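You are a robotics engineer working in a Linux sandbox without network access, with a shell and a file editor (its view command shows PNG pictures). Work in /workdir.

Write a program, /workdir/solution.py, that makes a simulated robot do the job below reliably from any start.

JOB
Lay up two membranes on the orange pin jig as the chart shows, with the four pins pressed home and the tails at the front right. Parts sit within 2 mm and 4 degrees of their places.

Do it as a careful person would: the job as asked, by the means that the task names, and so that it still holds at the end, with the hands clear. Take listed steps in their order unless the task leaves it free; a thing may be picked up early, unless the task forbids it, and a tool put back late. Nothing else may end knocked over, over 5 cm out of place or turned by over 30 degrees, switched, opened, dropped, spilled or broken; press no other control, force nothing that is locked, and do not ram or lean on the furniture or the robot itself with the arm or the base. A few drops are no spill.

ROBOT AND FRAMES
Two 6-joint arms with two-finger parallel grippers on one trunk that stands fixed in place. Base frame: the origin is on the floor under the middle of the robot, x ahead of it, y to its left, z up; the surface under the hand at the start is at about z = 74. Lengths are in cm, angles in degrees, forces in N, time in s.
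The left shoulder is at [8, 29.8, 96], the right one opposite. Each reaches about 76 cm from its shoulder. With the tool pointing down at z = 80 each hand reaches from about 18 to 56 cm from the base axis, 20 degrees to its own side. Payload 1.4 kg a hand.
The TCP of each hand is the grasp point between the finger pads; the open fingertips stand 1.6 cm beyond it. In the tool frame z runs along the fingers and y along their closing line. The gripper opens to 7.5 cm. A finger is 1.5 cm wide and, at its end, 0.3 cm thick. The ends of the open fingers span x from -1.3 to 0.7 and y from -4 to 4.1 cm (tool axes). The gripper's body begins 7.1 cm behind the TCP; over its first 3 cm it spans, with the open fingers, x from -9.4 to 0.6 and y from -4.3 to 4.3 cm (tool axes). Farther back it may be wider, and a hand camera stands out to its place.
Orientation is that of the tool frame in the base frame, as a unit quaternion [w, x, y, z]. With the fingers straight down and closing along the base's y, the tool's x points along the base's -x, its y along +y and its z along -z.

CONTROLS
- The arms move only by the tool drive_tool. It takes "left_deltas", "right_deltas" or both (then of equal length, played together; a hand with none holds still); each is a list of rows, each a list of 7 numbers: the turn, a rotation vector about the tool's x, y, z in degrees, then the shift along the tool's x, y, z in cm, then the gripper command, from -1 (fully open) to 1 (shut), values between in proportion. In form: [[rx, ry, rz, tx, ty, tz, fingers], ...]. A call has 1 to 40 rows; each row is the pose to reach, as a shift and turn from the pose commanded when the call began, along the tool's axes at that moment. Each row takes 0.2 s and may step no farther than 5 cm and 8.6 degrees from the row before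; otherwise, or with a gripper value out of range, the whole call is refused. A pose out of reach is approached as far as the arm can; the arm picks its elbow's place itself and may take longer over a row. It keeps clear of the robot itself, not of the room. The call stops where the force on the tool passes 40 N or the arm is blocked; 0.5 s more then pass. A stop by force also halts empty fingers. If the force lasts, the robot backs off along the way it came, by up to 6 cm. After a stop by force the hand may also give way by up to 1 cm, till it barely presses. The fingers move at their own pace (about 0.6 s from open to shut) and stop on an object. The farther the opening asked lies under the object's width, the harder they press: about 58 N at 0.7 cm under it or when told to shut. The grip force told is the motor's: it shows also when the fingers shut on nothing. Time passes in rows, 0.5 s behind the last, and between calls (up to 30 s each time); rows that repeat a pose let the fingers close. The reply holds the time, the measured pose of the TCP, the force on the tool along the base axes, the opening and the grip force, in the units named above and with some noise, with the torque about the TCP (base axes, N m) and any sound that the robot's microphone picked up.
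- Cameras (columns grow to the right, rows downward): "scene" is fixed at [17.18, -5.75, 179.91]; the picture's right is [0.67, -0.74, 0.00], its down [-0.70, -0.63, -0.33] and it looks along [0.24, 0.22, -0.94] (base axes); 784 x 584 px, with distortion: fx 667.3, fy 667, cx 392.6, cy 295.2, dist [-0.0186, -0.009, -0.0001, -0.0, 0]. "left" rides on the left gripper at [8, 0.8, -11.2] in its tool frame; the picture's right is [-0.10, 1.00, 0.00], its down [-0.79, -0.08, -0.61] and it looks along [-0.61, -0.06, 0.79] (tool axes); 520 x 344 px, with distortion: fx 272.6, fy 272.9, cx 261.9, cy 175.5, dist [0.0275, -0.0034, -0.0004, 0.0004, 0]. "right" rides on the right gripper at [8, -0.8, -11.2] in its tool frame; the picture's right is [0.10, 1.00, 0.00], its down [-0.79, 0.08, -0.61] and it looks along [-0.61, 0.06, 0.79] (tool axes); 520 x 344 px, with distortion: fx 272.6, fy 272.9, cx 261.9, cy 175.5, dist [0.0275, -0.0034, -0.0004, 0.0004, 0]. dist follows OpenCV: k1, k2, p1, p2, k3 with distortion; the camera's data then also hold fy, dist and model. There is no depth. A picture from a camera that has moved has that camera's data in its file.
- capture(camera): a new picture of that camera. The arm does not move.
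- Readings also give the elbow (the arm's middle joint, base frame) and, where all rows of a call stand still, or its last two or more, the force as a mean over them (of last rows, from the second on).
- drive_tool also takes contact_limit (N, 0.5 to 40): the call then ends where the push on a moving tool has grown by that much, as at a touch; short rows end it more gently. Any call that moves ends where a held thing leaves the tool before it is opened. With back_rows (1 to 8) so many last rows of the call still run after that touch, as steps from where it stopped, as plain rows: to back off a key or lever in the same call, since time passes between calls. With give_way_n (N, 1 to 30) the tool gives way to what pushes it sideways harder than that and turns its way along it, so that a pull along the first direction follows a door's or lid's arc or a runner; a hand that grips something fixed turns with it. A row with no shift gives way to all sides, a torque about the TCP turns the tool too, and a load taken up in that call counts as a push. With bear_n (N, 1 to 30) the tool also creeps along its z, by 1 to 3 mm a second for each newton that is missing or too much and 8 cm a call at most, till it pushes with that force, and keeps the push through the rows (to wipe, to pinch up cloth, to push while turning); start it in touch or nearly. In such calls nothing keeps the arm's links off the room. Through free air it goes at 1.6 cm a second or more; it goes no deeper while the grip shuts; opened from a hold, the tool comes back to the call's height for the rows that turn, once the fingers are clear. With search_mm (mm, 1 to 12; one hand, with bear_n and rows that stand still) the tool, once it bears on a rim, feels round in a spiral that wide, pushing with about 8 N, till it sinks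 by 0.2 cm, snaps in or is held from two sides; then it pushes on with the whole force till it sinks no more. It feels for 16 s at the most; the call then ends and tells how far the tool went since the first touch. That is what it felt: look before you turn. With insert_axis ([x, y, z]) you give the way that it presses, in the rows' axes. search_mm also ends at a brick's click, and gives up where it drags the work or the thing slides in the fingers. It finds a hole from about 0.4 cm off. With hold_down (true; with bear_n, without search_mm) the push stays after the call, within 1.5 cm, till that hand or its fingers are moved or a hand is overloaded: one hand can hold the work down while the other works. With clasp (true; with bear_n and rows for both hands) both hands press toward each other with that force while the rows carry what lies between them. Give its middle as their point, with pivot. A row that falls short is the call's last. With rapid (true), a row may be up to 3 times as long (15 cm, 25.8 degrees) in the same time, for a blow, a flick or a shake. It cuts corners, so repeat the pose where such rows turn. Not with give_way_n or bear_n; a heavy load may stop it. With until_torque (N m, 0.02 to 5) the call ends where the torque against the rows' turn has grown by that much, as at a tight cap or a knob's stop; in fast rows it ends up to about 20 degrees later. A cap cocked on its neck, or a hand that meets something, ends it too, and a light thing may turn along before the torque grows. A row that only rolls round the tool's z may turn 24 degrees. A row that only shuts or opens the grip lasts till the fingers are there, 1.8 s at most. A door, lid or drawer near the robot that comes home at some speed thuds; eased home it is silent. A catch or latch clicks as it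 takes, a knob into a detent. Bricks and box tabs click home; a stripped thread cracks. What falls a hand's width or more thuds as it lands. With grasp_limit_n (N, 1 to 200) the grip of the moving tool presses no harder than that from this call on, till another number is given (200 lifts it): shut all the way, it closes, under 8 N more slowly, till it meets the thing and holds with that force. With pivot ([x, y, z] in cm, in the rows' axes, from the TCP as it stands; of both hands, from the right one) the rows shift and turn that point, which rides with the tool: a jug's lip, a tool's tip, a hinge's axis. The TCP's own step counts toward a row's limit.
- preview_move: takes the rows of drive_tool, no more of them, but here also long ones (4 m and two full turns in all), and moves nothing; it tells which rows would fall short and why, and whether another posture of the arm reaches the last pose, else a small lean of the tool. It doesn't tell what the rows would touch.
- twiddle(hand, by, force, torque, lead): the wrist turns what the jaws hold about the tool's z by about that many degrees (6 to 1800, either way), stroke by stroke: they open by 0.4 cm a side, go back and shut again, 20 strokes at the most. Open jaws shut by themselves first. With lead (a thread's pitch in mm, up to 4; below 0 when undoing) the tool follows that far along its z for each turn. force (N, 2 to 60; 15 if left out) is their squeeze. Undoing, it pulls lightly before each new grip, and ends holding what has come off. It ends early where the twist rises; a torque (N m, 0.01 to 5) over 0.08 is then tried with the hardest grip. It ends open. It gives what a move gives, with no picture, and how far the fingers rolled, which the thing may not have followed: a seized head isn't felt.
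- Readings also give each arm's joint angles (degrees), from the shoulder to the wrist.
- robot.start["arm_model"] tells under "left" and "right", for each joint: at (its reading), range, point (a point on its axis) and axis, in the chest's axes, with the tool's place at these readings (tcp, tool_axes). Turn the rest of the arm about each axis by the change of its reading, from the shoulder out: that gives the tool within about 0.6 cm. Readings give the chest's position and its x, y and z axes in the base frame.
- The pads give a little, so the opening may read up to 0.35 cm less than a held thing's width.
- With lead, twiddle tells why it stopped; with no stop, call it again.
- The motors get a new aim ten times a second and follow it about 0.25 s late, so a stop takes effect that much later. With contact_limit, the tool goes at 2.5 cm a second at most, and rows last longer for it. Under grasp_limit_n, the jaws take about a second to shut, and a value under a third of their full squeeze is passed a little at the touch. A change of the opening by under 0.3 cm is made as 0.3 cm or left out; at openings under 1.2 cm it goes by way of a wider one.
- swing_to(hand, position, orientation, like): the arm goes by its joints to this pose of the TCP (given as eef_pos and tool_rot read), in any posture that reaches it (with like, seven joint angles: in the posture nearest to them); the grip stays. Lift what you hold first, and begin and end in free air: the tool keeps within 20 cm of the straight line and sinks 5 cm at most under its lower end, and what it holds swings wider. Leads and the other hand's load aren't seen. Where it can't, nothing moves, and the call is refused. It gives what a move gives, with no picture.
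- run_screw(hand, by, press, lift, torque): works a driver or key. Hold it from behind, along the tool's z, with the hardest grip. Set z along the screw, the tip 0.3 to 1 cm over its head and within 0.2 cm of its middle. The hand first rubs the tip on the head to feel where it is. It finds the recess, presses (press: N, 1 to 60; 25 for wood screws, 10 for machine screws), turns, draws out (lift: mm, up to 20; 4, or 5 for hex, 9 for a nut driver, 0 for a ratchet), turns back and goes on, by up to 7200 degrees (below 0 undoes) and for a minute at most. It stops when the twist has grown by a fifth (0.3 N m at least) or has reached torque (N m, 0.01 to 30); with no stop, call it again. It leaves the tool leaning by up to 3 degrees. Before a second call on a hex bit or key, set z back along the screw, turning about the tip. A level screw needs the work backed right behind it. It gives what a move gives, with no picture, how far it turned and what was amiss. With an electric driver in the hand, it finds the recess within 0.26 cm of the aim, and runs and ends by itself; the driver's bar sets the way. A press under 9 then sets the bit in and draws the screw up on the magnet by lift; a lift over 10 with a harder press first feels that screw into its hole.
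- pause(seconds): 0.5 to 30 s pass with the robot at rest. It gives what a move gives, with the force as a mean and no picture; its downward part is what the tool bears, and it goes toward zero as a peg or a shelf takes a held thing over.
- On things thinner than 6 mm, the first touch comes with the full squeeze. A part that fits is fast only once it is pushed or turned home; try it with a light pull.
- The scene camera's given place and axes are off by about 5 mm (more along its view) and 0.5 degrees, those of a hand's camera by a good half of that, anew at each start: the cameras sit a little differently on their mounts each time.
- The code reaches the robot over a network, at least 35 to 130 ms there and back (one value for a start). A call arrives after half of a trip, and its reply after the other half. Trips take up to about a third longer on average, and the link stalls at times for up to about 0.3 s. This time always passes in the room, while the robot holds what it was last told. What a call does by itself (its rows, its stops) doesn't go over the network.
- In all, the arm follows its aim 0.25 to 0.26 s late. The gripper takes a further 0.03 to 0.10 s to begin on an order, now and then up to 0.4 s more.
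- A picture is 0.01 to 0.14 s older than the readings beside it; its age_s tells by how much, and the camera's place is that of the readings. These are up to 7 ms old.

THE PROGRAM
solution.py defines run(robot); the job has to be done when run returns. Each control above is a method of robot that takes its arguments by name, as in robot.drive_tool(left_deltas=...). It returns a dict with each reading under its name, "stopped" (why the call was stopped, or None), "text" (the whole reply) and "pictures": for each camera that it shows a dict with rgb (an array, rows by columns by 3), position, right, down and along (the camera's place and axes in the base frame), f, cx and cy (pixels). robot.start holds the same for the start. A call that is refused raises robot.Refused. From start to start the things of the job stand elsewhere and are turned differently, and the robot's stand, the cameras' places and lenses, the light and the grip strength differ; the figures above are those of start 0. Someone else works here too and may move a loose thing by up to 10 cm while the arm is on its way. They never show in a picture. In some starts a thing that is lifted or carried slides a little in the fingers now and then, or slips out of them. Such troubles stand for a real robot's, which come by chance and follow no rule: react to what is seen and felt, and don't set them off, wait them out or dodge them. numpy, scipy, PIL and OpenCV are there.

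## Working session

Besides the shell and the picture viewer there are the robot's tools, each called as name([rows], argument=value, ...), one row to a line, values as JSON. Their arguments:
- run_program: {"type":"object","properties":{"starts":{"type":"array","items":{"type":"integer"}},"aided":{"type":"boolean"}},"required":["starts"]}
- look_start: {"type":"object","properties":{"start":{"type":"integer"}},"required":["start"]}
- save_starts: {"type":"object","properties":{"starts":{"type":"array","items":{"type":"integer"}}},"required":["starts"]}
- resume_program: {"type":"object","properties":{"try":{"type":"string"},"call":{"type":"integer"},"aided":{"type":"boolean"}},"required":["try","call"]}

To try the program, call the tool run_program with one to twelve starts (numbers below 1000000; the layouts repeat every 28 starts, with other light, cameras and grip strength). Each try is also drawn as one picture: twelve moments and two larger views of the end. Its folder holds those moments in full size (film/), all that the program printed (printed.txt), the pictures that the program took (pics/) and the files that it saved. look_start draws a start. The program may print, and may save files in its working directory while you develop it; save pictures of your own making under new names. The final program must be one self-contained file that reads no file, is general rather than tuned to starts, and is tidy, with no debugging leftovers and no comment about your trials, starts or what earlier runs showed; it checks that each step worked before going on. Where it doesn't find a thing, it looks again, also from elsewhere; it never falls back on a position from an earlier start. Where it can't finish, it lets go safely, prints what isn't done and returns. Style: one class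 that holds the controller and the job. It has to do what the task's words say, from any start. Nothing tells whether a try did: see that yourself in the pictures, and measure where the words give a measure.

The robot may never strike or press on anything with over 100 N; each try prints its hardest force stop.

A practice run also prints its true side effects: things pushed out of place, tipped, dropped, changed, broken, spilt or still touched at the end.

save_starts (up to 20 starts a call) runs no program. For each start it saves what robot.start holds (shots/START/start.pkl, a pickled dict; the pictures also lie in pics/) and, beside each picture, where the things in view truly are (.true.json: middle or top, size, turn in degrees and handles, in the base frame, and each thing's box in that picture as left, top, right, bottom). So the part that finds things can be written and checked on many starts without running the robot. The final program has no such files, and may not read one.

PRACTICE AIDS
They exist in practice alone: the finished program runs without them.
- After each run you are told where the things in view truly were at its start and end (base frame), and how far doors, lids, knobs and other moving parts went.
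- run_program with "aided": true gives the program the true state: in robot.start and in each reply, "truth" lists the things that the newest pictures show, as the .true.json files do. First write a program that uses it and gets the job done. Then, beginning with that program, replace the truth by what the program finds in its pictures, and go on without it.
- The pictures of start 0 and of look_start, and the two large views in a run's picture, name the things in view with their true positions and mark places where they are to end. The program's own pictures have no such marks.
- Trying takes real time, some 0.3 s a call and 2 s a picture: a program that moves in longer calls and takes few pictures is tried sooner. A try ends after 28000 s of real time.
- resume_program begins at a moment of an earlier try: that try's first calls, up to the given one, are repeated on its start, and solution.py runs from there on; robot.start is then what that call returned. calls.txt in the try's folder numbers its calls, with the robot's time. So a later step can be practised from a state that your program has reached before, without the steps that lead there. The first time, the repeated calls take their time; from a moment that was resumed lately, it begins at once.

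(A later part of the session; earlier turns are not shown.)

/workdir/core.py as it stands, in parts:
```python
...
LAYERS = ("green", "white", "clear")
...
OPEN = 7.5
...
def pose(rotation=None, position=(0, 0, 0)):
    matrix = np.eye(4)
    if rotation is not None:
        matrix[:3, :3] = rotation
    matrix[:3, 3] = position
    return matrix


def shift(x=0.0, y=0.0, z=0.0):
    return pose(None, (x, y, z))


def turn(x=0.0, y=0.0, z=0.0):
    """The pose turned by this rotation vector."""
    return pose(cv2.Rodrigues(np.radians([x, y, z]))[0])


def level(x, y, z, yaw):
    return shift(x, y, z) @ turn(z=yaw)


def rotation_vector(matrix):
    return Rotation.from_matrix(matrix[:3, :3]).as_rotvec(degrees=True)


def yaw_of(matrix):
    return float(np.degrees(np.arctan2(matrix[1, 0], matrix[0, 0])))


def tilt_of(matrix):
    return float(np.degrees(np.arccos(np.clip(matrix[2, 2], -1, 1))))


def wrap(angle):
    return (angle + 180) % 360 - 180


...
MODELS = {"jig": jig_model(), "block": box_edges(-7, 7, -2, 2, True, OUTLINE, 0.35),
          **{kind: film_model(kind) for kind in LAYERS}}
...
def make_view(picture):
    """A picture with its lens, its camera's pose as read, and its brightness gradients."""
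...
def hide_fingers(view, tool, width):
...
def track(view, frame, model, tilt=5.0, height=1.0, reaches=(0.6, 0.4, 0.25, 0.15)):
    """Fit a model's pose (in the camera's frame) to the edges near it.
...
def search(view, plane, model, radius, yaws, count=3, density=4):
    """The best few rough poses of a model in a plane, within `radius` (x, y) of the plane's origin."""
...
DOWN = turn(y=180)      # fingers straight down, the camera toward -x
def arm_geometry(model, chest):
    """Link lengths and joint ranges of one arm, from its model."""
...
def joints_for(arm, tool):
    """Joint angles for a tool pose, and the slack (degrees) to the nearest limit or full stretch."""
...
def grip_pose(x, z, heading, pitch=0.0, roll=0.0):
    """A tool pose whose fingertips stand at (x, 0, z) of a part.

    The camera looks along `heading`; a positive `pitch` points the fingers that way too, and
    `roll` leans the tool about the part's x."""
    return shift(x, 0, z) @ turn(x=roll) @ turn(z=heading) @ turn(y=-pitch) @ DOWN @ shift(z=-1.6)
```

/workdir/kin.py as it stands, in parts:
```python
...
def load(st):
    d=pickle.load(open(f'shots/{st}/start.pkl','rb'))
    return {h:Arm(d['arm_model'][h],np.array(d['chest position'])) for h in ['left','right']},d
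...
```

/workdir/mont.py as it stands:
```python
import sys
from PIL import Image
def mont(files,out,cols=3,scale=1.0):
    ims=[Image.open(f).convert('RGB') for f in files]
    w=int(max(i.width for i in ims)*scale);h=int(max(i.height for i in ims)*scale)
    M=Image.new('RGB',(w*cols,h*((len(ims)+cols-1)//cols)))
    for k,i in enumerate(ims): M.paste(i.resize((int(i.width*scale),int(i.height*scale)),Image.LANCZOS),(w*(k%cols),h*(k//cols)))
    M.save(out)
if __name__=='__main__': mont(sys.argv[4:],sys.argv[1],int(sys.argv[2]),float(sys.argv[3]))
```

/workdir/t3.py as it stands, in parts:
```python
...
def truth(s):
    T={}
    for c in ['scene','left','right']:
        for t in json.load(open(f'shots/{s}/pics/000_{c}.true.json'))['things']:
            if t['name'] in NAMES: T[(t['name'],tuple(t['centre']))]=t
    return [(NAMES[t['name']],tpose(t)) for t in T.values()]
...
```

View /workdir/pics/m_turned.png

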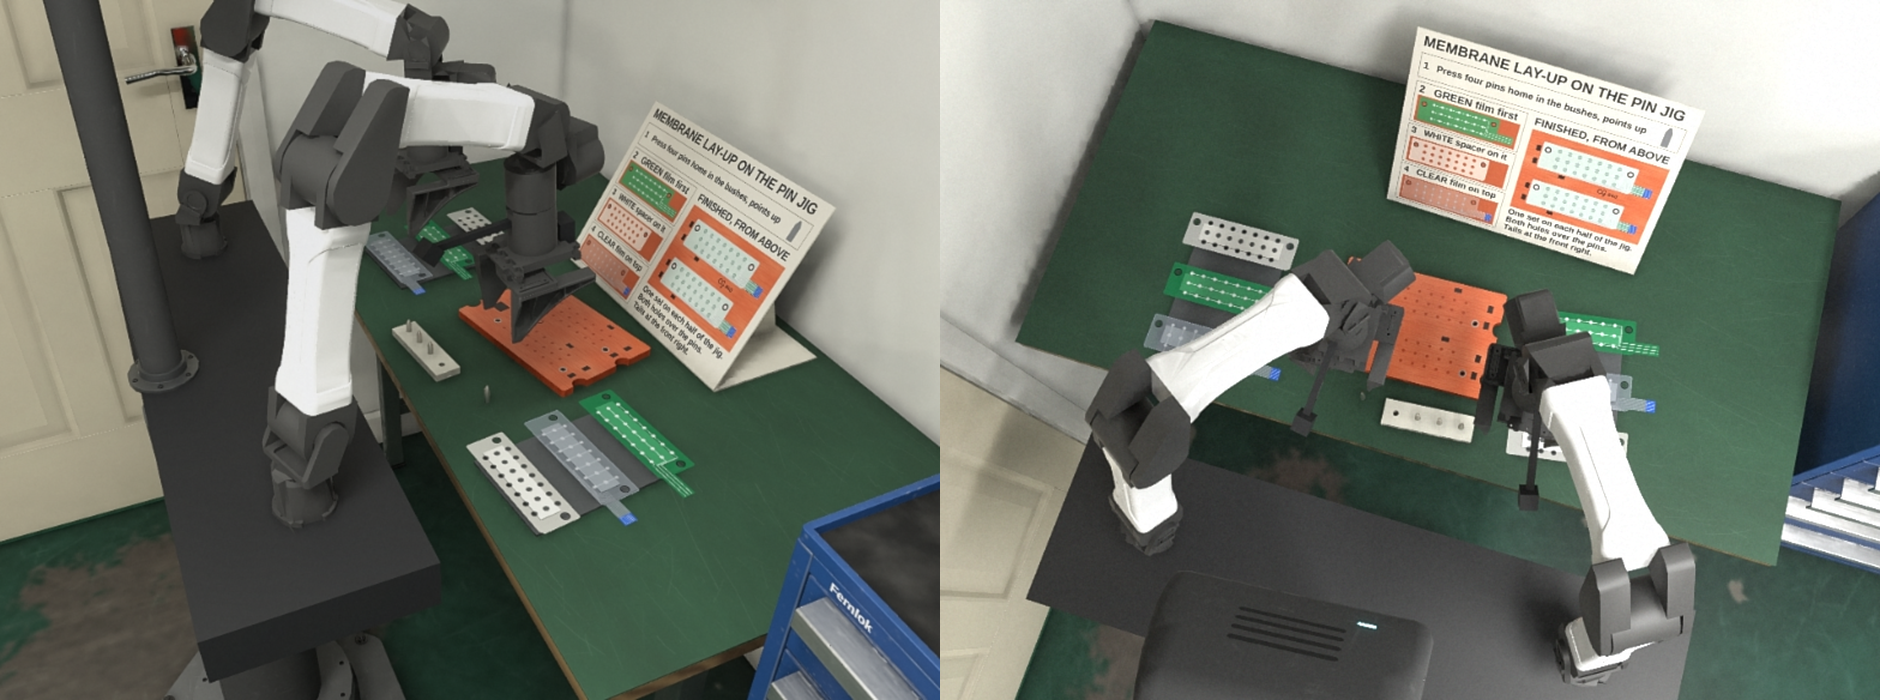

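```bash
cd /workdir && python3 -c "
import pickle
L=pickle.load(open('runs/007_start3/log.pkl','rb'))
for i in (1,2,3,28,30,32):
    n,k,r=L[i]; print(i,n,k,list(r.keys())); print(r['text'][:1200]); print()
print(list(L[0][2].keys()))
print({k:(v if k!='rgb' else v.shape) for k,v in L[3][2]['pictures']['left'].items()})
"; ls runs/006_start8/pics | head -50; cat runs/007_start3/printed.txt | tail -20
```

```text
1 swing_to {'hand': 'right', 'position': [25.0, -40.0, 100.0], 'orientation': [0.0, 0.0, 1.0, 0.0]} ['stopped', 'text', 't', 'left_eef_pos', 'left_tool_rot', 'left_force', 'left_wrist_torque', 'left_width', 'left_gripper_force', 'left_joint angles', 'left_elbow', 'right_eef_pos', 'right_tool_rot', 'right_force', 'right_wrist_torque', 'right_width', 'right_gripper_force', 'right_joint angles', 'right_elbow', 'chest position', 'chest axes', 'truth', 'pictures']
t: 0.9
left_eef_pos: [35.82, 16.61, 95.67]
left_tool_rot: [0.003, 0.003, 1.0, -0.005]
left_force: [-0.1, 0.0, -0.5]
left_wrist_torque: [0.01, -0.05, 0.01]
left_width: 7.5
left_gripper_force: 0.1
left_joint angles: [21.2, 20.8, 0.0, 85.2, 73.6, 89.5, 20.9]
left_elbow: [16.6, 25.9, 120.7]
right_eef_pos: [25.06, -40.15, 99.98]
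right_tool_rot: [-0.002, -0.002, 1.0, -0.001]
right_force: [3.1, -1.8, 3.5]
right_wrist_torque: [-0.02, -0.06, 0.08]
right_width: 7.5
right_gripper_force: 0.1
right_joint angles: [-23.2, -3.4, 0.0, 103.4, 80.1, 90.2, -23.4]
right_elbow: [6.39, -30.2, 122.42]
chest position: [0.0, -0.01, 96.0]
chest axes: [[1.0, 0.0, 0.0], [0.0, 1.0, 0.0], [0.0, 0.0, 1.0]]

2 swing_to {'hand': 'left', 'position': [42.26, 9.0, 83.954], 'orientation': [0.0, 0.0, 1.0, 0.0]} ['stopped', 'text', 't', 'left_eef_pos', 'left_tool_rot', 'left_force', 'left_wrist_torque', 'left_width', 'left_gripper_force', 'left_joint angles', 'left_elbow', 'right_eef_pos', 'right_tool_rot', 'right_force', 'right_wrist_torque', 'right_width', 'right_gripper_force', 'right_joint angles', 'right_elbow', 'chest position', 'chest axes', 'truth', 'pictures']
t: 2.0
left_eef_pos: [42.32, 8.95, 84.11]
left_tool_rot: [0.001, 0.003, 1.0, -0.003]
left_force: [-8.2, 3.6, 0.2]
left_wrist_torque: [-0.03, 0.01, -0.04]
left_width: 7.5
left_gripper_force: 0.1
left_joint angles: [27.2, 46.8, 0.0, 70.6, 62.4, 89.7, 27.0]
left_elbow: [24.9, 20.32, 114.12]
right_eef_pos: [25.04, -40.15, 99.98]
right_tool_rot: [-0.002, -0.001, 1.0, -0.001]
right_force: [3.0, -0.9, 1.4]
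right_wrist_torque: [-0.01, 0.01, 0.02]
right_width: 7.5
right_gripper_force: 0.1
right_joint angles: [-23.3, -3.4, 0.0, 103.4, 80.1, 90.2, -23.4]
right_elbow: [6.39, -30.2, 122.42]
chest position: [0.0, -0.01, 96.0]
chest axes: [[1.0, 0.0, 0.0], [0.0, 1.0, 0.0], [0.0, 0.0, 1.0]]

3 capture {'camera': 'left'} ['stopped', 'text', 'taken', 'truth', 'pictures']
taken

28 drive_tool {'left_deltas': [[0, 0, 0, 0.1, 0, 0, -1]]} ['stopped', 'text', 't', 'left_eef_pos', 'left_tool_rot', 'left_force', 'left_wrist_torque', 'left_width', 'left_gripper_force', 'left_joint angles', 'left_elbow', 'right_eef_pos', 'right_tool_rot', 'right_force', 'right_wrist_torque', 'right_width', 'right_gripper_force', 'right_joint angles', 'right_elbow', "left joints allow a turn about the tool's z of", 'chest position', 'chest axes', 'truth', 'pictures']
t: 18.5
left_eef_pos: [46.12, 8.98, 81.39]
left_tool_rot: [-0.003, -0.003, 1.0, 0.001]
left_force: [8.2, -4.6, -1.9]
left_wrist_torque: [0.01, 0.05, 0.03]
left_width: 7.5
left_gripper_force: 0.1
left_joint angles: [25.2, 58.5, 0.0, 55.2, 66.5, 89.9, 25.6]
left_elbow: [28.22, 19.51, 109.81]
right_eef_pos: [25.02, -40.12, 99.98]
right_tool_rot: [-0.002, -0.001, 1.0, -0.001]
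right_force: [1.5, -1.5, 0.1]
right_wrist_torque: [-0.04, -0.04, 0.06]
right_width: 7.5
right_gripper_force: 0.0
right_joint angles: [-23.2, -3.4, 0.0, 103.5, 80.1, 90.2, -23.4]
right_elbow: [6.39, -30.2, 122.42]
left joints allow a turn about the tool's z of: [150.0, -90.0]
chest position: [0.0, -0.01, 96.0]
chest axes: [[1.0, 0.0, 0.0], [0.0, 1.0, 0.0], [0.0, 0.0, 1.0]]

30 drive_tool {'left_deltas': [[0, 0, 0, 0.1, 0, 0, -1]]} ['stopped', 'text', 't', 'left_eef_pos', 'left_tool_rot', 'left_force', 'left_wrist_torque', 'left_width', 'left_gripper_force', 'left_joint angles', 'left_elbow', 'right_eef_pos', 'right_tool_rot', 'right_force', 'right_wrist_torque', 'right_width', 'right_gripper_force', 'right_joint angles', 'right_elbow', "left joints allow a turn about the tool's z of", 'chest position', 'chest axes', 'truth', 'pictures']
t: 19.4
left_eef_pos: [46.09, 8.9, 81.45]
left_tool_rot: [-0.003, -0.003, 1.0, 0.0]
left_force: [7.6, -3.5, -1.0]
left_wrist_torque: [-0.02, 0.05, -0.02]
left_width: 7.5
left_gripper_force: 0.1
left_joint angles: [25.3, 58.3, 0.0, 55.5, 66.4, 89.9, 25.6]
left_elbow: [28.1, 19.48, 109.89]
right_eef_pos: [25.01, -40.12, 99.98]
right_tool_rot: [-0.002, -0.001, 1.0, -0.001]
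right_force: [1.1, -0.9, -0.1]
right_wrist_torque: [-0.03, 0.02, 0.02]
right_width: 7.5
right_gripper_force: 0.0
right_joint angles: [-23.2, -3.5, 0.0, 103.5, 80.1, 90.2, -23.4]
right_elbow: [6.39, -30.2, 122.42]
left joints allow a turn about the tool's z of: [150.0, -90.0]
chest position: [0.0, -0.01, 96.0]
chest axes: [[1.0, 0.0, 0.0], [0.0, 1.0, 0.0], [0.0, 0.0, 1.0]]

32 drive_tool {'left_deltas': [[0, 0, 0, 0.3, 0, 0, -1]]} ['stopped', 'text', 't', 'left_eef_pos', 'left_tool_rot', 'left_force', 'left_wrist_torque', 'left_width', 'left_gripper_force', 'left_joint angles', 'left_elbow', 'right_eef_pos', 'right_tool_rot', 'right_force', 'right_wrist_torque', 'right_width', 'right_gripper_force', 'right_joint angles', 'right_elbow', "left joints allow a turn about the tool's z of", 'chest position', 'chest axes', 'truth', 'pictures']
t: 20.5
left_eef_pos: [45.7, 9.0, 81.41]
left_tool_rot: [-0.003, -0.002, 1.0, 0.001]
left_force: [8.6, -4.0, -1.4]
left_wrist_torque: [0.02, 0.07, -0.04]
left_width: 7.5
left_gripper_force: 0.1
left_joint angles: [25.4, 57.3, 0.0, 57.6, 65.4, 89.9, 25.6]
left_elbow: [27.89, 19.6, 110.3]
right_eef_pos: [25.01, -40.12, 99.98]
right_tool_rot: [-0.002, -0.001, 1.0, -0.001]
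right_force: [1.4, -0.5, 0.1]
right_wrist_torque: [-0.02, 0.02, 0.08]
right_width: 7.5
right_gripper_force: 0.1
right_joint angles: [-23.2, -3.5, 0.0, 103.5, 80.1, 90.2, -23.4]
right_elbow: [6.39, -30.2, 122.42]
left joints allow a turn about the tool's z of: [150.0, -90.0]
chest position: [0.0, -0.01, 96.0]
chest axes: [[1.0, 0.0, 0.0], [0.0, 1.0, 0.0], [0.0, 0.0, 1.0]]

['stopped', 'text', 't', 'left_eef_pos', 'left_tool_rot', 'left_force', 'left_wrist_torque', 'left_width', 'left_gripper_force', 'left_joint angles', 'left_elbow', 'right_eef_pos', 'right_tool_rot', 'right_force', 'right_wrist_torque', 'right_width', 'right_gripper_force', 'right_joint angles', 'right_elbow', 'chest position', 'chest axes', 'truth', 'pictures', 'arm_model']
{'position': array([34.36,  9.85, 95.21]), 'right': array([ 0.1026,  0.9947, -0.0032]), 'down': array([ 0.7859, -0.0791,  0.6133]), 'along': array([ 0.6097, -0.0654, -0.7898]), 'f': 272.6, 'cx': 261.9, 'cy': 175.5, 'fy': 272.9, 'dist': array([ 0.0275, -0.0034, -0.0004,  0.0004,  0.    ]), 'model': 'radial', 'age_s': 0.135, 'rgb': (344, 520, 3)}
000_left.json
000_left.png
000_right.json
000_right.png
000_scene.json
000_scene.png
003_scene.json
003_scene.png
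010_left.json
010_left.png
012_left.json
012_left.png
016_right.json
016_right.png
018_right.json
018_right.png
020_right.json
020_right.png
022_right.json
022_right.png
025_right.json
025_right.png
027_right.json
027_right.png
030_right.json
030_right.png
033_right.json
033_right.png
035_right.json
035_right.png
037_right.json
037_right.png
041_right.json
041_right.png
043_right.json
043_right.png
045_right.json
045_right.png
047_right.json
047_right.png
050_right.json
050_right.png
```

```bash
cd /workdir && python3 mont.py pics/m6.png 3 1.2 runs/006_start8/pics/0{10,12,16,18,20,22,25,27,30,33,35,37}_*.png
```

```text
(no output)
```

View /workdir/pics/m6.png

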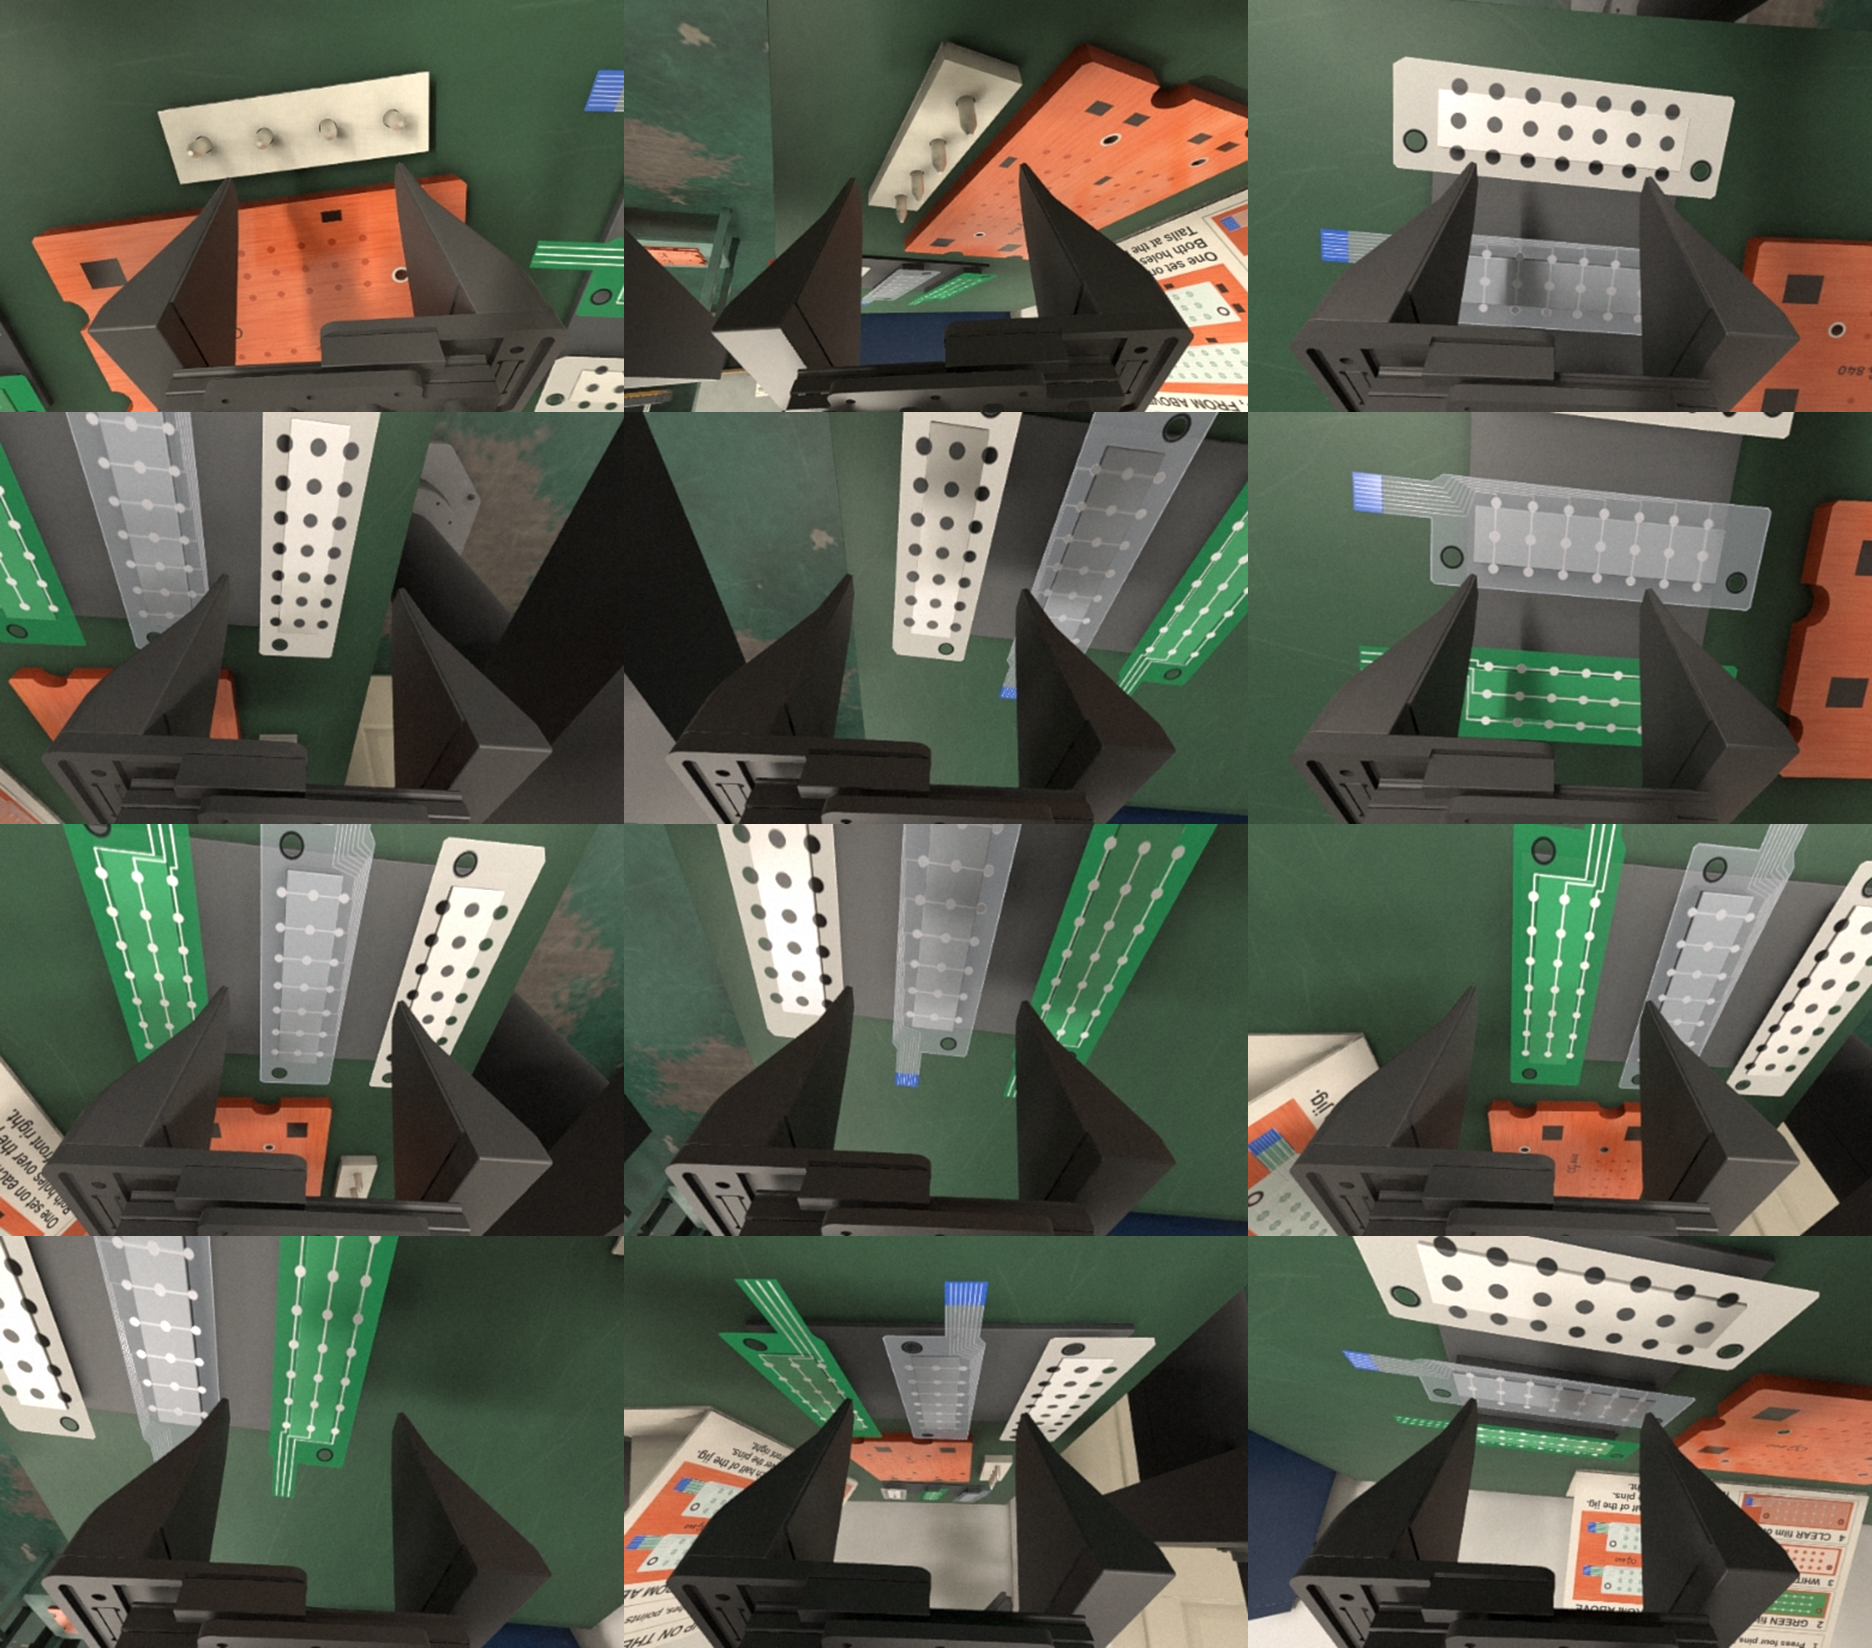

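```bash
cd /workdir && cat > base.py <<'EOF'
# development base: motion + looking, with logging
from core import *
import pickle, sys, time
np.set_printoptions(precision=2,suppress=True,linewidth=200)
NAMES={'pin jig':'jig','pin block':'block','green keypad film':'green','white spacer film':'white','clear keypad film':'clear','register pin':'pin'}
def tpose(t):
    k=NAMES[t['name']]; W=level(*t['centre'][:2],t['foot_top_z'][1]-(.05 if k in LAYERS else 0),t['yaw'])
    return W@shift(-1.9) if k in('green','clear') else W
class Logged:
    def __init__(s,robot): s.robot=robot; s.start=robot.start; s.Refused=robot.Refused; s.log=[('start',{},robot.start)]
    def __getattr__(s,name):
        f=getattr(s.robot,name)
        def call(**k):
            r=f(**k); s.log.append((name,k,r))
            if r.get('stopped'): print('   #',len(s.log)-1,name,'stopped:',r['stopped'])
            return r
        return call
    def save(s): pickle.dump(s.log,open('log.pkl','wb'))
def quaternion(m):
    x,y,z,w=Rotation.from_matrix(m[:3,:3]).as_quat(); return [float(v) for v in (w,x,y,z)]
class Base:
    def __init__(s,robot):
        s.robot=robot; s.state=robot.start; st=robot.start
        s.H={}
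        for h in('left','right'):
            s.H[h]=SimpleNamespace(name=h,fix=np.eye(4),width=st[h+'_width'])
            if 'arm_model' in st: s.H[h].arm=arm_geometry(st['arm_model'][h],np.array(st['chest position']))
    def read(s,h):
        q=s.state[h+'_tool_rot']; return pose(Rotation.from_quat(list(q[1:])+[q[0]]).as_matrix(),s.state[h+'_eef_pos'])
    def tool(s,h):
        r=s.read(h); f=s.H[h].fix; return pose(f[:3,:3]@r[:3,:3],r[:3,3]+f[:3,3])
    def aim(s,h,g):
        f=s.H[h].fix; return pose(f[:3,:3].T@g[:3,:3],g[:3,3]-f[:3,3])
    def swing(s,h,g):
        a=s.aim(h,g); s.state=s.robot.swing_to(hand=h,position=a[:3,3].tolist(),orientation=quaternion(a))
    def drive(s,h,g=None,step=3.0,width=None,extra=0,**o):
        H=s.H[h]
        if width is not None: H.width=width
        d=np.eye(4) if g is None else inv(s.read(h))@s.aim(h,g)
        v=np.r_[rotation_vector(d),d[:3,3]]
        n=max(1,int(np.ceil(max(norm(v[:3])/6,norm(v[3:])/step))))
        c=float(np.clip(1-2*H.width/OPEN,-1,1))
        rows=[(v*min(1,(i+1)/n)).tolist()+[c] for i in range(n+extra)]
        s.state=s.robot.drive_tool(**{h+'_deltas':rows},**o); return s.state
    def see(s,h):
        r=s.robot.capture(camera=h); v=make_view(r['pictures'][h]); s.truth=r.get('truth')
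        v.tool=inv(v.pose)@s.read(h); v.pose=s.tool(h)@inv(v.tool); hide_fingers(v,v.tool,s.state[h+'_width']); v.n=len(s.robot.log)-1
        return v
    def locate(s,h,kind,W,wide=True,v=None):
        v=v or s.see(h); m=MODELS[kind]; c=[]
        if wide:
            for a in(-3,0,3):
                for b in(-3,0,3):
                    C=v.pose.copy(); C[:3,:3]=turn(a,b)[:3,:3]@C[:3,:3]
                    c+=search(v,inv(C)@W,m,(4,4),np.arange(-9,10,3.),2)
            c.sort(key=lambda x:-x[0]); c=[M for _,M in c[:5]]
        fs=[f for f in (track(v,M,m,*((5,1) if wide else (1.5,.5))) for M in c+[inv(v.pose)@W]) if f]
        f=max(fs,key=lambda f:f.score); N=v.pose@f.frame
        ax=np.cross(N[:3,2],[0,0,1]); R=pose(cv2.Rodrigues(ax/max(norm(ax),1e-9)*np.radians(tilt_of(N)))[0])
        H=s.H[h]; p=s.tool(h)[:3,3]
        N2=shift(*p)@R@shift(*-p)@N; dz=W[2,3]-N2[2,3]
        H.fix[:3,:3]=R[:3,:3]@H.fix[:3,:3]; H.fix[2,3]+=dz; N2[2,3]+=dz
        print(v.n,h,kind,'fit %.2f'%f.fit,np.array(f.share),'tilt %.1f dz %.2f'%(tilt_of(N),dz),'moved',N2[:2,3]-W[:2,3],'%.1f'%wrap(yaw_of(N2)-yaw_of(W)))
        return N2
def brief(truth,names):
    return [(t['name'].split()[0],t['centre'],t['yaw'],t['tilt']) for t in truth or [] if NAMES.get(t['name']) in names]
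EOF
cat > solution.py <<'EOF'
import sys; sys.path.insert(0,'/workdir')
from base import *
def run(robot):
    sys.stdout=open('out.txt','w'); R=Logged(robot)
    try: go(R)
    finally: R.save(); sys.stdout.flush()
def go(R):
    b=Base(R)
    b.swing('right',shift(25,-40,100)@DOWN); b.swing('left',shift(25,40,100)@DOWN)
    T=[(NAMES[t['name']],tpose(t)) for t in R.capture(camera='scene')['truth'] if t['name'] in NAMES]
    J=[W for k,W in T if k=='jig'][0]
    forces=[2,4,7,12,25,200]
    for h in('left','right'):
        for k,W in sorted([(k,W) for k,W in T if k in LAYERS and (W[1,3]>J[1,3])==(h=='left')],key=lambda a:a[1][0,3]):
            F=forces.pop(0); hd=0 if h=='left' else 180
            g=lambda z: W@grip_pose(0,z,hd,0,0)
            print('---',h,k,W[:3,3],F,joints_for(b.H[h].arm,g(3)))
            b.swing(h,g(6)); W=b.locate(h,k,W); b.drive(h,g(3)); W=b.locate(h,k,W,False); b.drive(h,g(1)); W=b.locate(h,k,W,False)
            b.drive(h,g(-.6),step=1); W=b.locate(h,k,W,False); print('at',(inv(W)@b.tool(h)@shift(z=1.6))[:3,3])
            r=b.drive(h,width=0,grasp_limit_n=F,extra=3); print('grip',r[h+'_width'],r[h+'_gripper_force'],r[h+'_force'],[l for l in r['text'].split('\n') if not l.startswith(('left_','right_','chest','t:'))])
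            v=b.see(h); f0=track(v,inv(v.pose)@W,MODELS[k]); G0=inv(v.tool)@f0.frame
            r=b.drive(h,g(5),step=1.5); v=b.see(h); f=track(v,v.tool@G0,MODELS[k]); D=inv(G0)@inv(v.tool)@f.frame
            print('lifted',r[h+'_width'],r[h+'_gripper_force'],'fit %.2f'%f.fit,D[:3,3],rotation_vector(D),brief(b.truth,[k]))
            b.drive(h,g(-.4),step=1); b.drive(h,width=OPEN,extra=2); b.drive(h,g(6)); b.see(h); print('back',brief(b.truth,[k]))
        b.swing(h,shift(25,40 if h=='left' else -40,100)@DOWN)
EOF
python3 - <<'EOF'
import sys; sys.path.insert(0,'/workdir')
import os; os.chdir('/workdir')
from t3 import *
for s in range(28):
    T=truth(s); J=[W for k,W in T if k=='jig'][0]; B=[W for k,W in T if k=='block'][0]
    print(s,'jig',J[:2,3],round(yaw_of(J)),'blk',B[:2,3],round(yaw_of(B)),' '.join('%s(%.0f,%.0f,%.0f)'%(k[0],*W[:2,3],yaw_of(W)) for k,W in sorted(T,key=lambda a:(a[1][1,3]<J[1,3],a[1][0,3])) if k in LAYERS))
EOF
```

```text
0 jig [48.5 19. ] -90 blk [31.4 21.8] -90 c(40,51,-115) g(48,47,-115) w(56,43,-115) w(39,-14,-80) c(48,-13,-80) g(57,-11,-80)
1 jig [53.5 -1. ] -90 blk [36.8  1.3] -95 c(38,30,-82) g(47,31,-82) w(56,32,-82) w(42,-28,-99) c(51,-29,-99) g(59,-31,-99)
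2 jig [52.9  2.2] 103 blk [32.9  5.4] -82 c(37,31,-83) g(46,32,-83) w(55,34,-83) w(33,-27,-83) c(42,-26,-83) g(51,-25,-83)
3 jig [43.5  9. ] -90 blk [29.4 11.9] -87 c(29,39,-89) g(38,39,-89) w(47,39,-89) w(36,-19,-103) c(45,-21,-103) g(54,-23,-103)
4 jig [38.5 19. ] -90 blk [24.1  7.5] -87 c(25,51,-107) g(33,49,-107) w(42,46,-107) w(33,-6,-90) c(42,-6,-90) g(51,-6,-90)
5 jig [43.5  9. ] -90 blk [29.3  8.2] -82 c(31,41,-104) g(39,39,-104) w(48,36,-104) w(41,-21,-97) c(50,-22,-97) g(59,-24,-97)
6 jig [43.5 14. ] -90 blk [27.8 12.6] -98 c(33,46,-89) g(42,46,-89) w(51,46,-89) w(34,-21,-64) c(43,-17,-64) g(51,-13,-64)
7 jig [48.5  9. ] -90 blk [32.3 11.1] -102 c(35,44,-118) g(43,40,-118) w(51,36,-118) w(37,-19,-92) c(46,-19,-92) g(55,-20,-92)
8 jig [43.5 -1. ] -90 blk [30.7  2.9] -91 c(35,30,-101) g(43,28,-101) w(52,26,-101) w(29,-27,-93) c(38,-27,-93) g(47,-28,-93)
9 jig [51.5 10.2] -80 blk [35.4  0.3] -92 c(38,39,-86) g(47,40,-86) w(56,40,-86) w(39,-19,-87) c(48,-19,-87) g(57,-18,-87)
10 jig [43.5 14. ] -90 blk [29.4 16.4] -96 c(29,47,-103) g(38,45,-103) w(47,43,-103) w(37,-12,-124) c(44,-17,-124) g(52,-23,-124)
11 jig [43.5 14. ] -90 blk [26.6 17.9] -90 c(28,43,-81) g(37,44,-81) w(46,46,-81) w(32,-11,-116) c(41,-15,-116) g(49,-18,-116)
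12 jig [48.5  4. ] -90 blk [31.2  2. ] -94 c(33,33,-91) g(42,33,-91) w(51,33,-91) w(35,-25,-100) c(44,-27,-100) g(52,-28,-100)
13 jig [48.5  4. ] -90 blk [33.5  6.4] -82 c(39,35,-75) g(47,37,-75) w(56,39,-75) w(35,-31,-71) c(44,-28,-71) g(52,-25,-71)
14 jig [43.5 19. ] -90 blk [30.  24.1] -98 c(36,53,-123) g(44,48,-123) w(52,43,-123) w(36,-6,-102) c(44,-8,-102) g(53,-10,-102)
15 jig [48.5  4. ] -90 blk [32.4 -4.5] -101 c(45,35,-85) g(54,35,-85) w(63,36,-85) w(40,-27,-71) c(48,-25,-71) g(57,-22,-71)
16 jig [38.5  9. ] -90 blk [22.7  9.6] -85 c(22,39,-96) g(31,38,-96) w(40,37,-96) w(24,-21,-71) c(33,-18,-71) g(41,-15,-71)
17 jig [48.5  4. ] -90 blk [31.8  5.6] -87 c(39,34,-86) g(48,34,-86) w(57,35,-86) w(33,-20,-91) c(42,-20,-91) g(51,-20,-91)
18 jig [43.5 14. ] -90 blk [29.4 13.9] -102 c(34,43,-74) g(43,46,-74) w(51,48,-74) w(37,-11,-102) c(46,-13,-102) g(55,-15,-102)
19 jig [48.5  9. ] -90 blk [33.1 13.6] -84 c(41,40,-80) g(50,42,-80) w(58,43,-80) w(41,-22,-91) c(50,-22,-91) g(59,-22,-91)
20 jig [46.9  6. ] -76 blk [28.8 11.9] -104 c(36,38,-100) g(45,36,-100) w(54,35,-100) w(36,-26,-76) c(44,-24,-76) g(53,-22,-76)
21 jig [53.5 19. ] -90 blk [38.4 10.3] -86 c(43,50,-73) g(52,52,-73) w(61,55,-73) w(49,-12,-94) c(58,-12,-94) g(67,-13,-94)
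22 jig [48.5  4. ] -90 blk [33.1  0.1] -73 c(42,38,-114) g(50,34,-114) w(58,30,-114) w(40,-22,-121) c(48,-27,-121) g(56,-31,-121)
23 jig [48.5 19. ] -90 blk [34.6 11.6] -98 c(38,54,-106) g(47,51,-106) w(56,49,-106) w(37,-13,-74) c(46,-10,-74) g(54,-8,-74)
24 jig [45.8  7. ] -90 blk [31.2  3. ] -85 c(31,36,-88) g(40,36,-88) w(49,36,-88) w(37,-19,-114) c(45,-23,-114) g(54,-26,-114)
25 jig [47.1  5. ] 92 blk [33.3 -1.3] -86 c(35,35,-89) g(44,36,-89) w(53,36,-89) w(36,-22,-82) c(45,-21,-82) g(53,-20,-82)
26 jig [38.5  9. ] -90 blk [23.6  4.6] -88 c(31,37,-74) g(40,40,-74) w(48,42,-74) w(33,-21,-96) c(42,-21,-96) g(51,-22,-96)
27 jig [48.5 14. ] -90 blk [33.3  7.2] -107 c(40,49,-126) g(47,44,-126) w(54,39,-126) w(41,-18,-81) c(50,-17,-81) g(59,-16,-81)
```

run_program(starts=[8], aided=true)

```text
start 8: the program ran to its end; ended at 80 s after 101 calls; force stops 0; side effects: none; picture: runs/008_start8/film.png
truly, at the start (base frame, cm): pin jig middle [43.5, -1.0, 74.6], turned -90.0 degrees; clear keypad film middle [34.3, 27.7, 76.0], turned -101.0 degrees; green keypad film middle [43.1, 26.1, 76.0], turned -101.0 degrees; white spacer film middle [52.3, 26.3, 76.0], turned -101.0 degrees; white spacer film middle [28.7, -26.7, 76.0], turned -93.0 degrees; clear keypad film middle [37.6, -29.0, 76.0], turned -93.0 degrees; green keypad film middle [46.6, -29.5, 76.0], turned -93.0 degrees; register pin middle [30.8, 8.0, 75.7], turned -91.0 degrees; register pin middle [30.7, 4.6, 75.7], turned -91.0 degrees; register pin middle [30.7, 1.2, 75.7], turned -91.0 degrees; register pin middle [30.7, -2.2, 75.7], turned -91.0 degrees; pin block middle [30.7, 2.9, 74.6], turned -91.0 degrees; film rest middle [37.7, -27.1, 75.0], turned -93.0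 degrees; film rest middle [43.5, 27.9, 75.0], turned -101.0 degrees; lay-up chart middle [69.9, -0.6, 87.3], turned -88.0 degrees
truly, at the end (base frame, cm): pin jig middle [43.5, -1.0, 74.6], turned -90.0 degrees; clear keypad film middle [34.3, 27.7, 76.0], turned -101.0 degrees; green keypad film middle [43.3, 26.0, 76.0], turned -101.0 degrees; white spacer film middle [52.5, 26.0, 76.0], turned -101.0 degrees; white spacer film middle [28.7, -26.6, 76.0], turned -93.0 degrees; clear keypad film middle [37.7, -29.0, 76.0], turned -93.0 degrees; green keypad film middle [46.7, -29.4, 76.0], turned -92.0 degrees; register pin middle [30.8, 8.0, 75.7], turned -91.0 degrees; register pin middle [30.7, 4.6, 75.7], turned -91.0 degrees; register pin middle [30.7, 1.2, 75.7], turned -91.0 degrees; register pin middle [30.7, -2.2, 75.7], turned -91.0 degrees; film rest middle [37.7, -27.1, 75.0], turned -93.0 degrees; film rest middle [43.5, 27.9, 75.0], turned -101.0 degrees
```

```bash
cd /workdir && cut -c1-330 runs/008_start8/out.txt; ls runs/008_start8/pics/*.png | wc -l
```

```text
--- left clear [34.66 29.57 76.05] 2 (array([  9.73,  16.11, 129.14,  34.75,  90.  , -91.27]), np.float64(26.727334730845996))
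5 left clear fit 0.98 [1.   0.96 1.  ] tilt 1.3 dz 0.12 moved [-0.27 -0.24] 3.2
7 left clear fit 0.91 [0.99 0.86 1.  ] tilt 0.4 dz 0.03 moved [-0.03 -0.09] -0.2
9 left clear fit 0.83 [0.97 0.74 1.  ] tilt 0.2 dz 0.01 moved [-0.   -0.01] -0.0
11 left clear fit 0.85 [1.   0.76 1.  ] tilt 0.1 dz 0.04 moved [-0.03 -0.  ] -0.0
at [ 0.03  0.04 -0.54]
grip 5.59 5.6 [0.5, 0.4, -1.3] ["left joints allow a turn about the tool's z of: [30.0, -220.0]"]
lifted 5.59 5.8 fit 0.58 [ 0.   -0.01 -0.01] [ 0.03 -0.09  0.12] [('clear', [34.1, 27.8, 81.6], -101.0, 0), ('clear', [37.6, -29.0, 76.0], -93.0, 0)]
back [('clear', [34.3, 27.7, 76.0], -101.0, 0), ('clear', [37.6, -29.0, 76.0], -93.0, 0)]
--- left green [43.46 27.97 76.05] 4 (array([  9.87,  32.03, 104.7 ,  43.27,  90.  , -91.13]), np.float64(26.866321830849117))
21 left green fit 0.70 [0.14 0.99 0.81] tilt 0.2 dz -0.02 moved [-0.26 -0.21] 3.2
23 left green fit 0.75 [0.27 0.99 0.94] tilt 0.3 dz 0.02 moved [ 0.04 -0.13] -0.2
25 left green fit 0.74 [0.24 0.98 0.94] tilt 0.1 dz 0.01 moved [-0.01 -0.04] -0.0
27 left green fit 0.84 [0.46 1.   0.94] tilt 0.4 dz 0.02 moved [-0.04 -0.05] -0.0
at [-0.05  0.03 -0.61]
grip 5.59 6.3 [0.1, 0.7, -1.0] ["left joints allow a turn about the tool's z of: [20.0, -210.0]"]
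lifted 5.59 5.3 fit 0.80 [-0.02 -0.01  0.02] [ 0.32  0.04 -0.01] [('green', [43.1, 26.0, 81.5], -101.0, 0), ('green', [46.6, -29.5, 76.0], -93.0, 0)]
back [('green', [43.3, 26.0, 76.0], -101.0, 0), ('green', [46.6, -29.5, 76.0], -93.0, 0)]
--- left white [52.3  26.3  76.05] 7 (array([ 10.02,  50.28,  72.49,  57.23,  90.  , -90.98]), np.float64(27.022936604976962))
37 left white fit 1.00 [1. 1. 1.] tilt 0.3 dz -0.12 moved [-0.17 -0.15] 3.2
39 left white fit 1.00 [1. 1. 1.] tilt 0.2 dz -0.01 moved [-0.04 -0.21] -0.1
41 left white fit 1.00 [1. 1. 1.] tilt 0.1 dz 0.01 moved [-0.   -0.06] -0.1
43 left white fit 1.00 [1. 1. 1.] tilt 0.2 dz 0.04 moved [0.02 0.01] 0.0
at [-0.01  0.03 -0.48]
grip 5.59 6.3 [-0.1, -0.7, 0.9] ["left joints allow a turn about the tool's z of: [30.0, -210.0]"]
lifted 5.59 6.2 fit 1.00 [0.01 0.02 0.01] [ 0.13 -0.04  0.06] [('white', [52.3, 26.1, 81.2], -101.0, 0), ('white', [28.7, -26.7, 76.0], -93.0, 0)]
back [('white', [52.5, 26.0, 76.0], -101.0, 0), ('white', [28.7, -26.7, 76.0], -93.0, 0)]
--- right white [ 28.7  -26.7   76.05] 12 (array([ 18.51,   8.64, 138.87,  32.49,  90.  , -68.49]), np.float64(36.12579685275989))
54 right white fit 1.00 [1. 1. 1.] tilt 1.7 dz -0.23 moved [-0.03  0.32] -1.0
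56 right white fit 1.00 [1. 1. 1.] tilt 0.4 dz 0.02 moved [-0.04  0.11] 0.0
58 right white fit 1.00 [1. 1. 1.] tilt 0.3 dz 0.00 moved [-0.04  0.02] -0.0
60 right white fit 1.00 [1. 1. 1.] tilt 0.0 dz -0.04 moved [-0.05  0.03] 0.0
at [ 0.03  0.08 -0.62]
grip 5.59 8.5 [0.0, 0.3, -0.4] ["right joints allow a turn about the tool's z of: [200.0, -50.0]"]
lifted 5.59 8.8 fit 1.00 [0.   0.01 0.01] [-0.05  0.07 -0.09] [('white', [52.5, 26.0, 76.0], -101.0, 0), ('white', [28.6, -26.6, 81.6], -93.0, 1)]
back [('white', [52.5, 26.0, 76.0], -101.0, 0), ('white', [28.7, -26.6, 76.0], -93.0, 0)]
--- right clear [ 37.7  -27.1   76.05] 25 (array([ 12.84,  24.15, 117.33,  38.52,  90.  , -74.16]), np.float64(43.83623048345554))
70 right clear fit 0.99 [1.   0.99 1.  ] tilt 0.5 dz -0.06 moved [0.01 0.28] -1.0
72 right clear fit 0.99 [1.   0.99 1.  ] tilt 0.5 dz 0.06 moved [-0.04 -0.04] -0.1
74 right clear fit 0.99 [1.   0.98 1.  ] tilt 0.5 dz 0.00 moved [-0.01  0.06] 0.1
76 right clear fit 0.98 [1.   0.96 1.  ] tilt 0.3 dz 0.03 moved [-0.03 -0.02] -0.1
at [-0.04  0.1  -0.52]
grip 5.55 23.1 [-0.8, 0.1, 2.4] ["right joints allow a turn about the tool's z of: [200.0, -40.0]"]
lifted 5.51 22.0 fit 0.90 [-0.03  0.01 -0.36] [ 0.41  2.89 -0.28] [('clear', [34.3, 27.7, 76.0], -101.0, 0), ('clear', [37.6, -29.0, 80.8], -94.0, 3)]
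back [('clear', [34.3, 27.7, 76.0], -101.0, 0), ('clear', [37.7, -29.0, 76.0], -93.0, 0)]
--- right green [ 46.7  -27.6   76.05] 200 (array([  9.4 ,  40.21,  90.68,  49.1 ,  90.  , -77.6 ]), np.float64(38.895069097336005))
86 right green fit 0.92 [0.71 1.   1.  ] tilt 0.5 dz -0.09 moved [-0.04  0.22] -1.1
88 right green fit 0.94 [0.78 1.   1.  ] tilt 0.0 dz 0.04 moved [-0.    0.13] 0.2
90 right green fit 0.96 [0.86 1.   1.  ] tilt 0.1 dz 0.02 moved [-0.04  0.05] -0.1
92 right green fit 0.97 [0.9 1.  1. ] tilt 0.1 dz 0.02 moved [ 0.04 -0.02] 0.1
at [-0.07 -0.02 -0.6 ]
grip 5.51 50.4 [-2.2, 0.6, 2.7] ["right joints allow a turn about the tool's z of: [200.0, -40.0]"]
lifted 5.51 49.6 fit 0.87 [ 0.01 -0.01 -0.01] [ 0.21 -0.13 -0.03] [('green', [43.3, 26.0, 76.0], -101.0, 0), ('green', [46.6, -29.4, 81.4], -93.0, 2)]
back [('green', [43.3, 26.0, 76.0], -101.0, 0), ('green', [46.7, -29.4, 76.0], -92.0, 0)]
46
```

```bash
cd /workdir && python3 mont.py pics/a.png 3 1.2 runs/008_start8/pics/0{11,15,31,47,80,96}_*.png
```

```text
Traceback (most recent call last):
  File "/workdir/mont.py", line 9, in <module>
    if __name__=='__main__': mont(sys.argv[4:],sys.argv[1],int(sys.argv[2]),float(sys.argv[3]))
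                             ~~~~^^^^^^^^^^^^^^^^^^^^^^^^^^^^^^^^^^^^^^^^^^^^^^^^^^^^^^^^^^^^^^
  File "/workdir/mont.py", line 4, in mont
    ims=[Image.open(f).convert('RGB') for f in files]
         ~~~~~~~~~~^^^
FileNotFoundError: [Errno 2] No such file or directory: 'runs/008_start8/pics/015_*.png'
```

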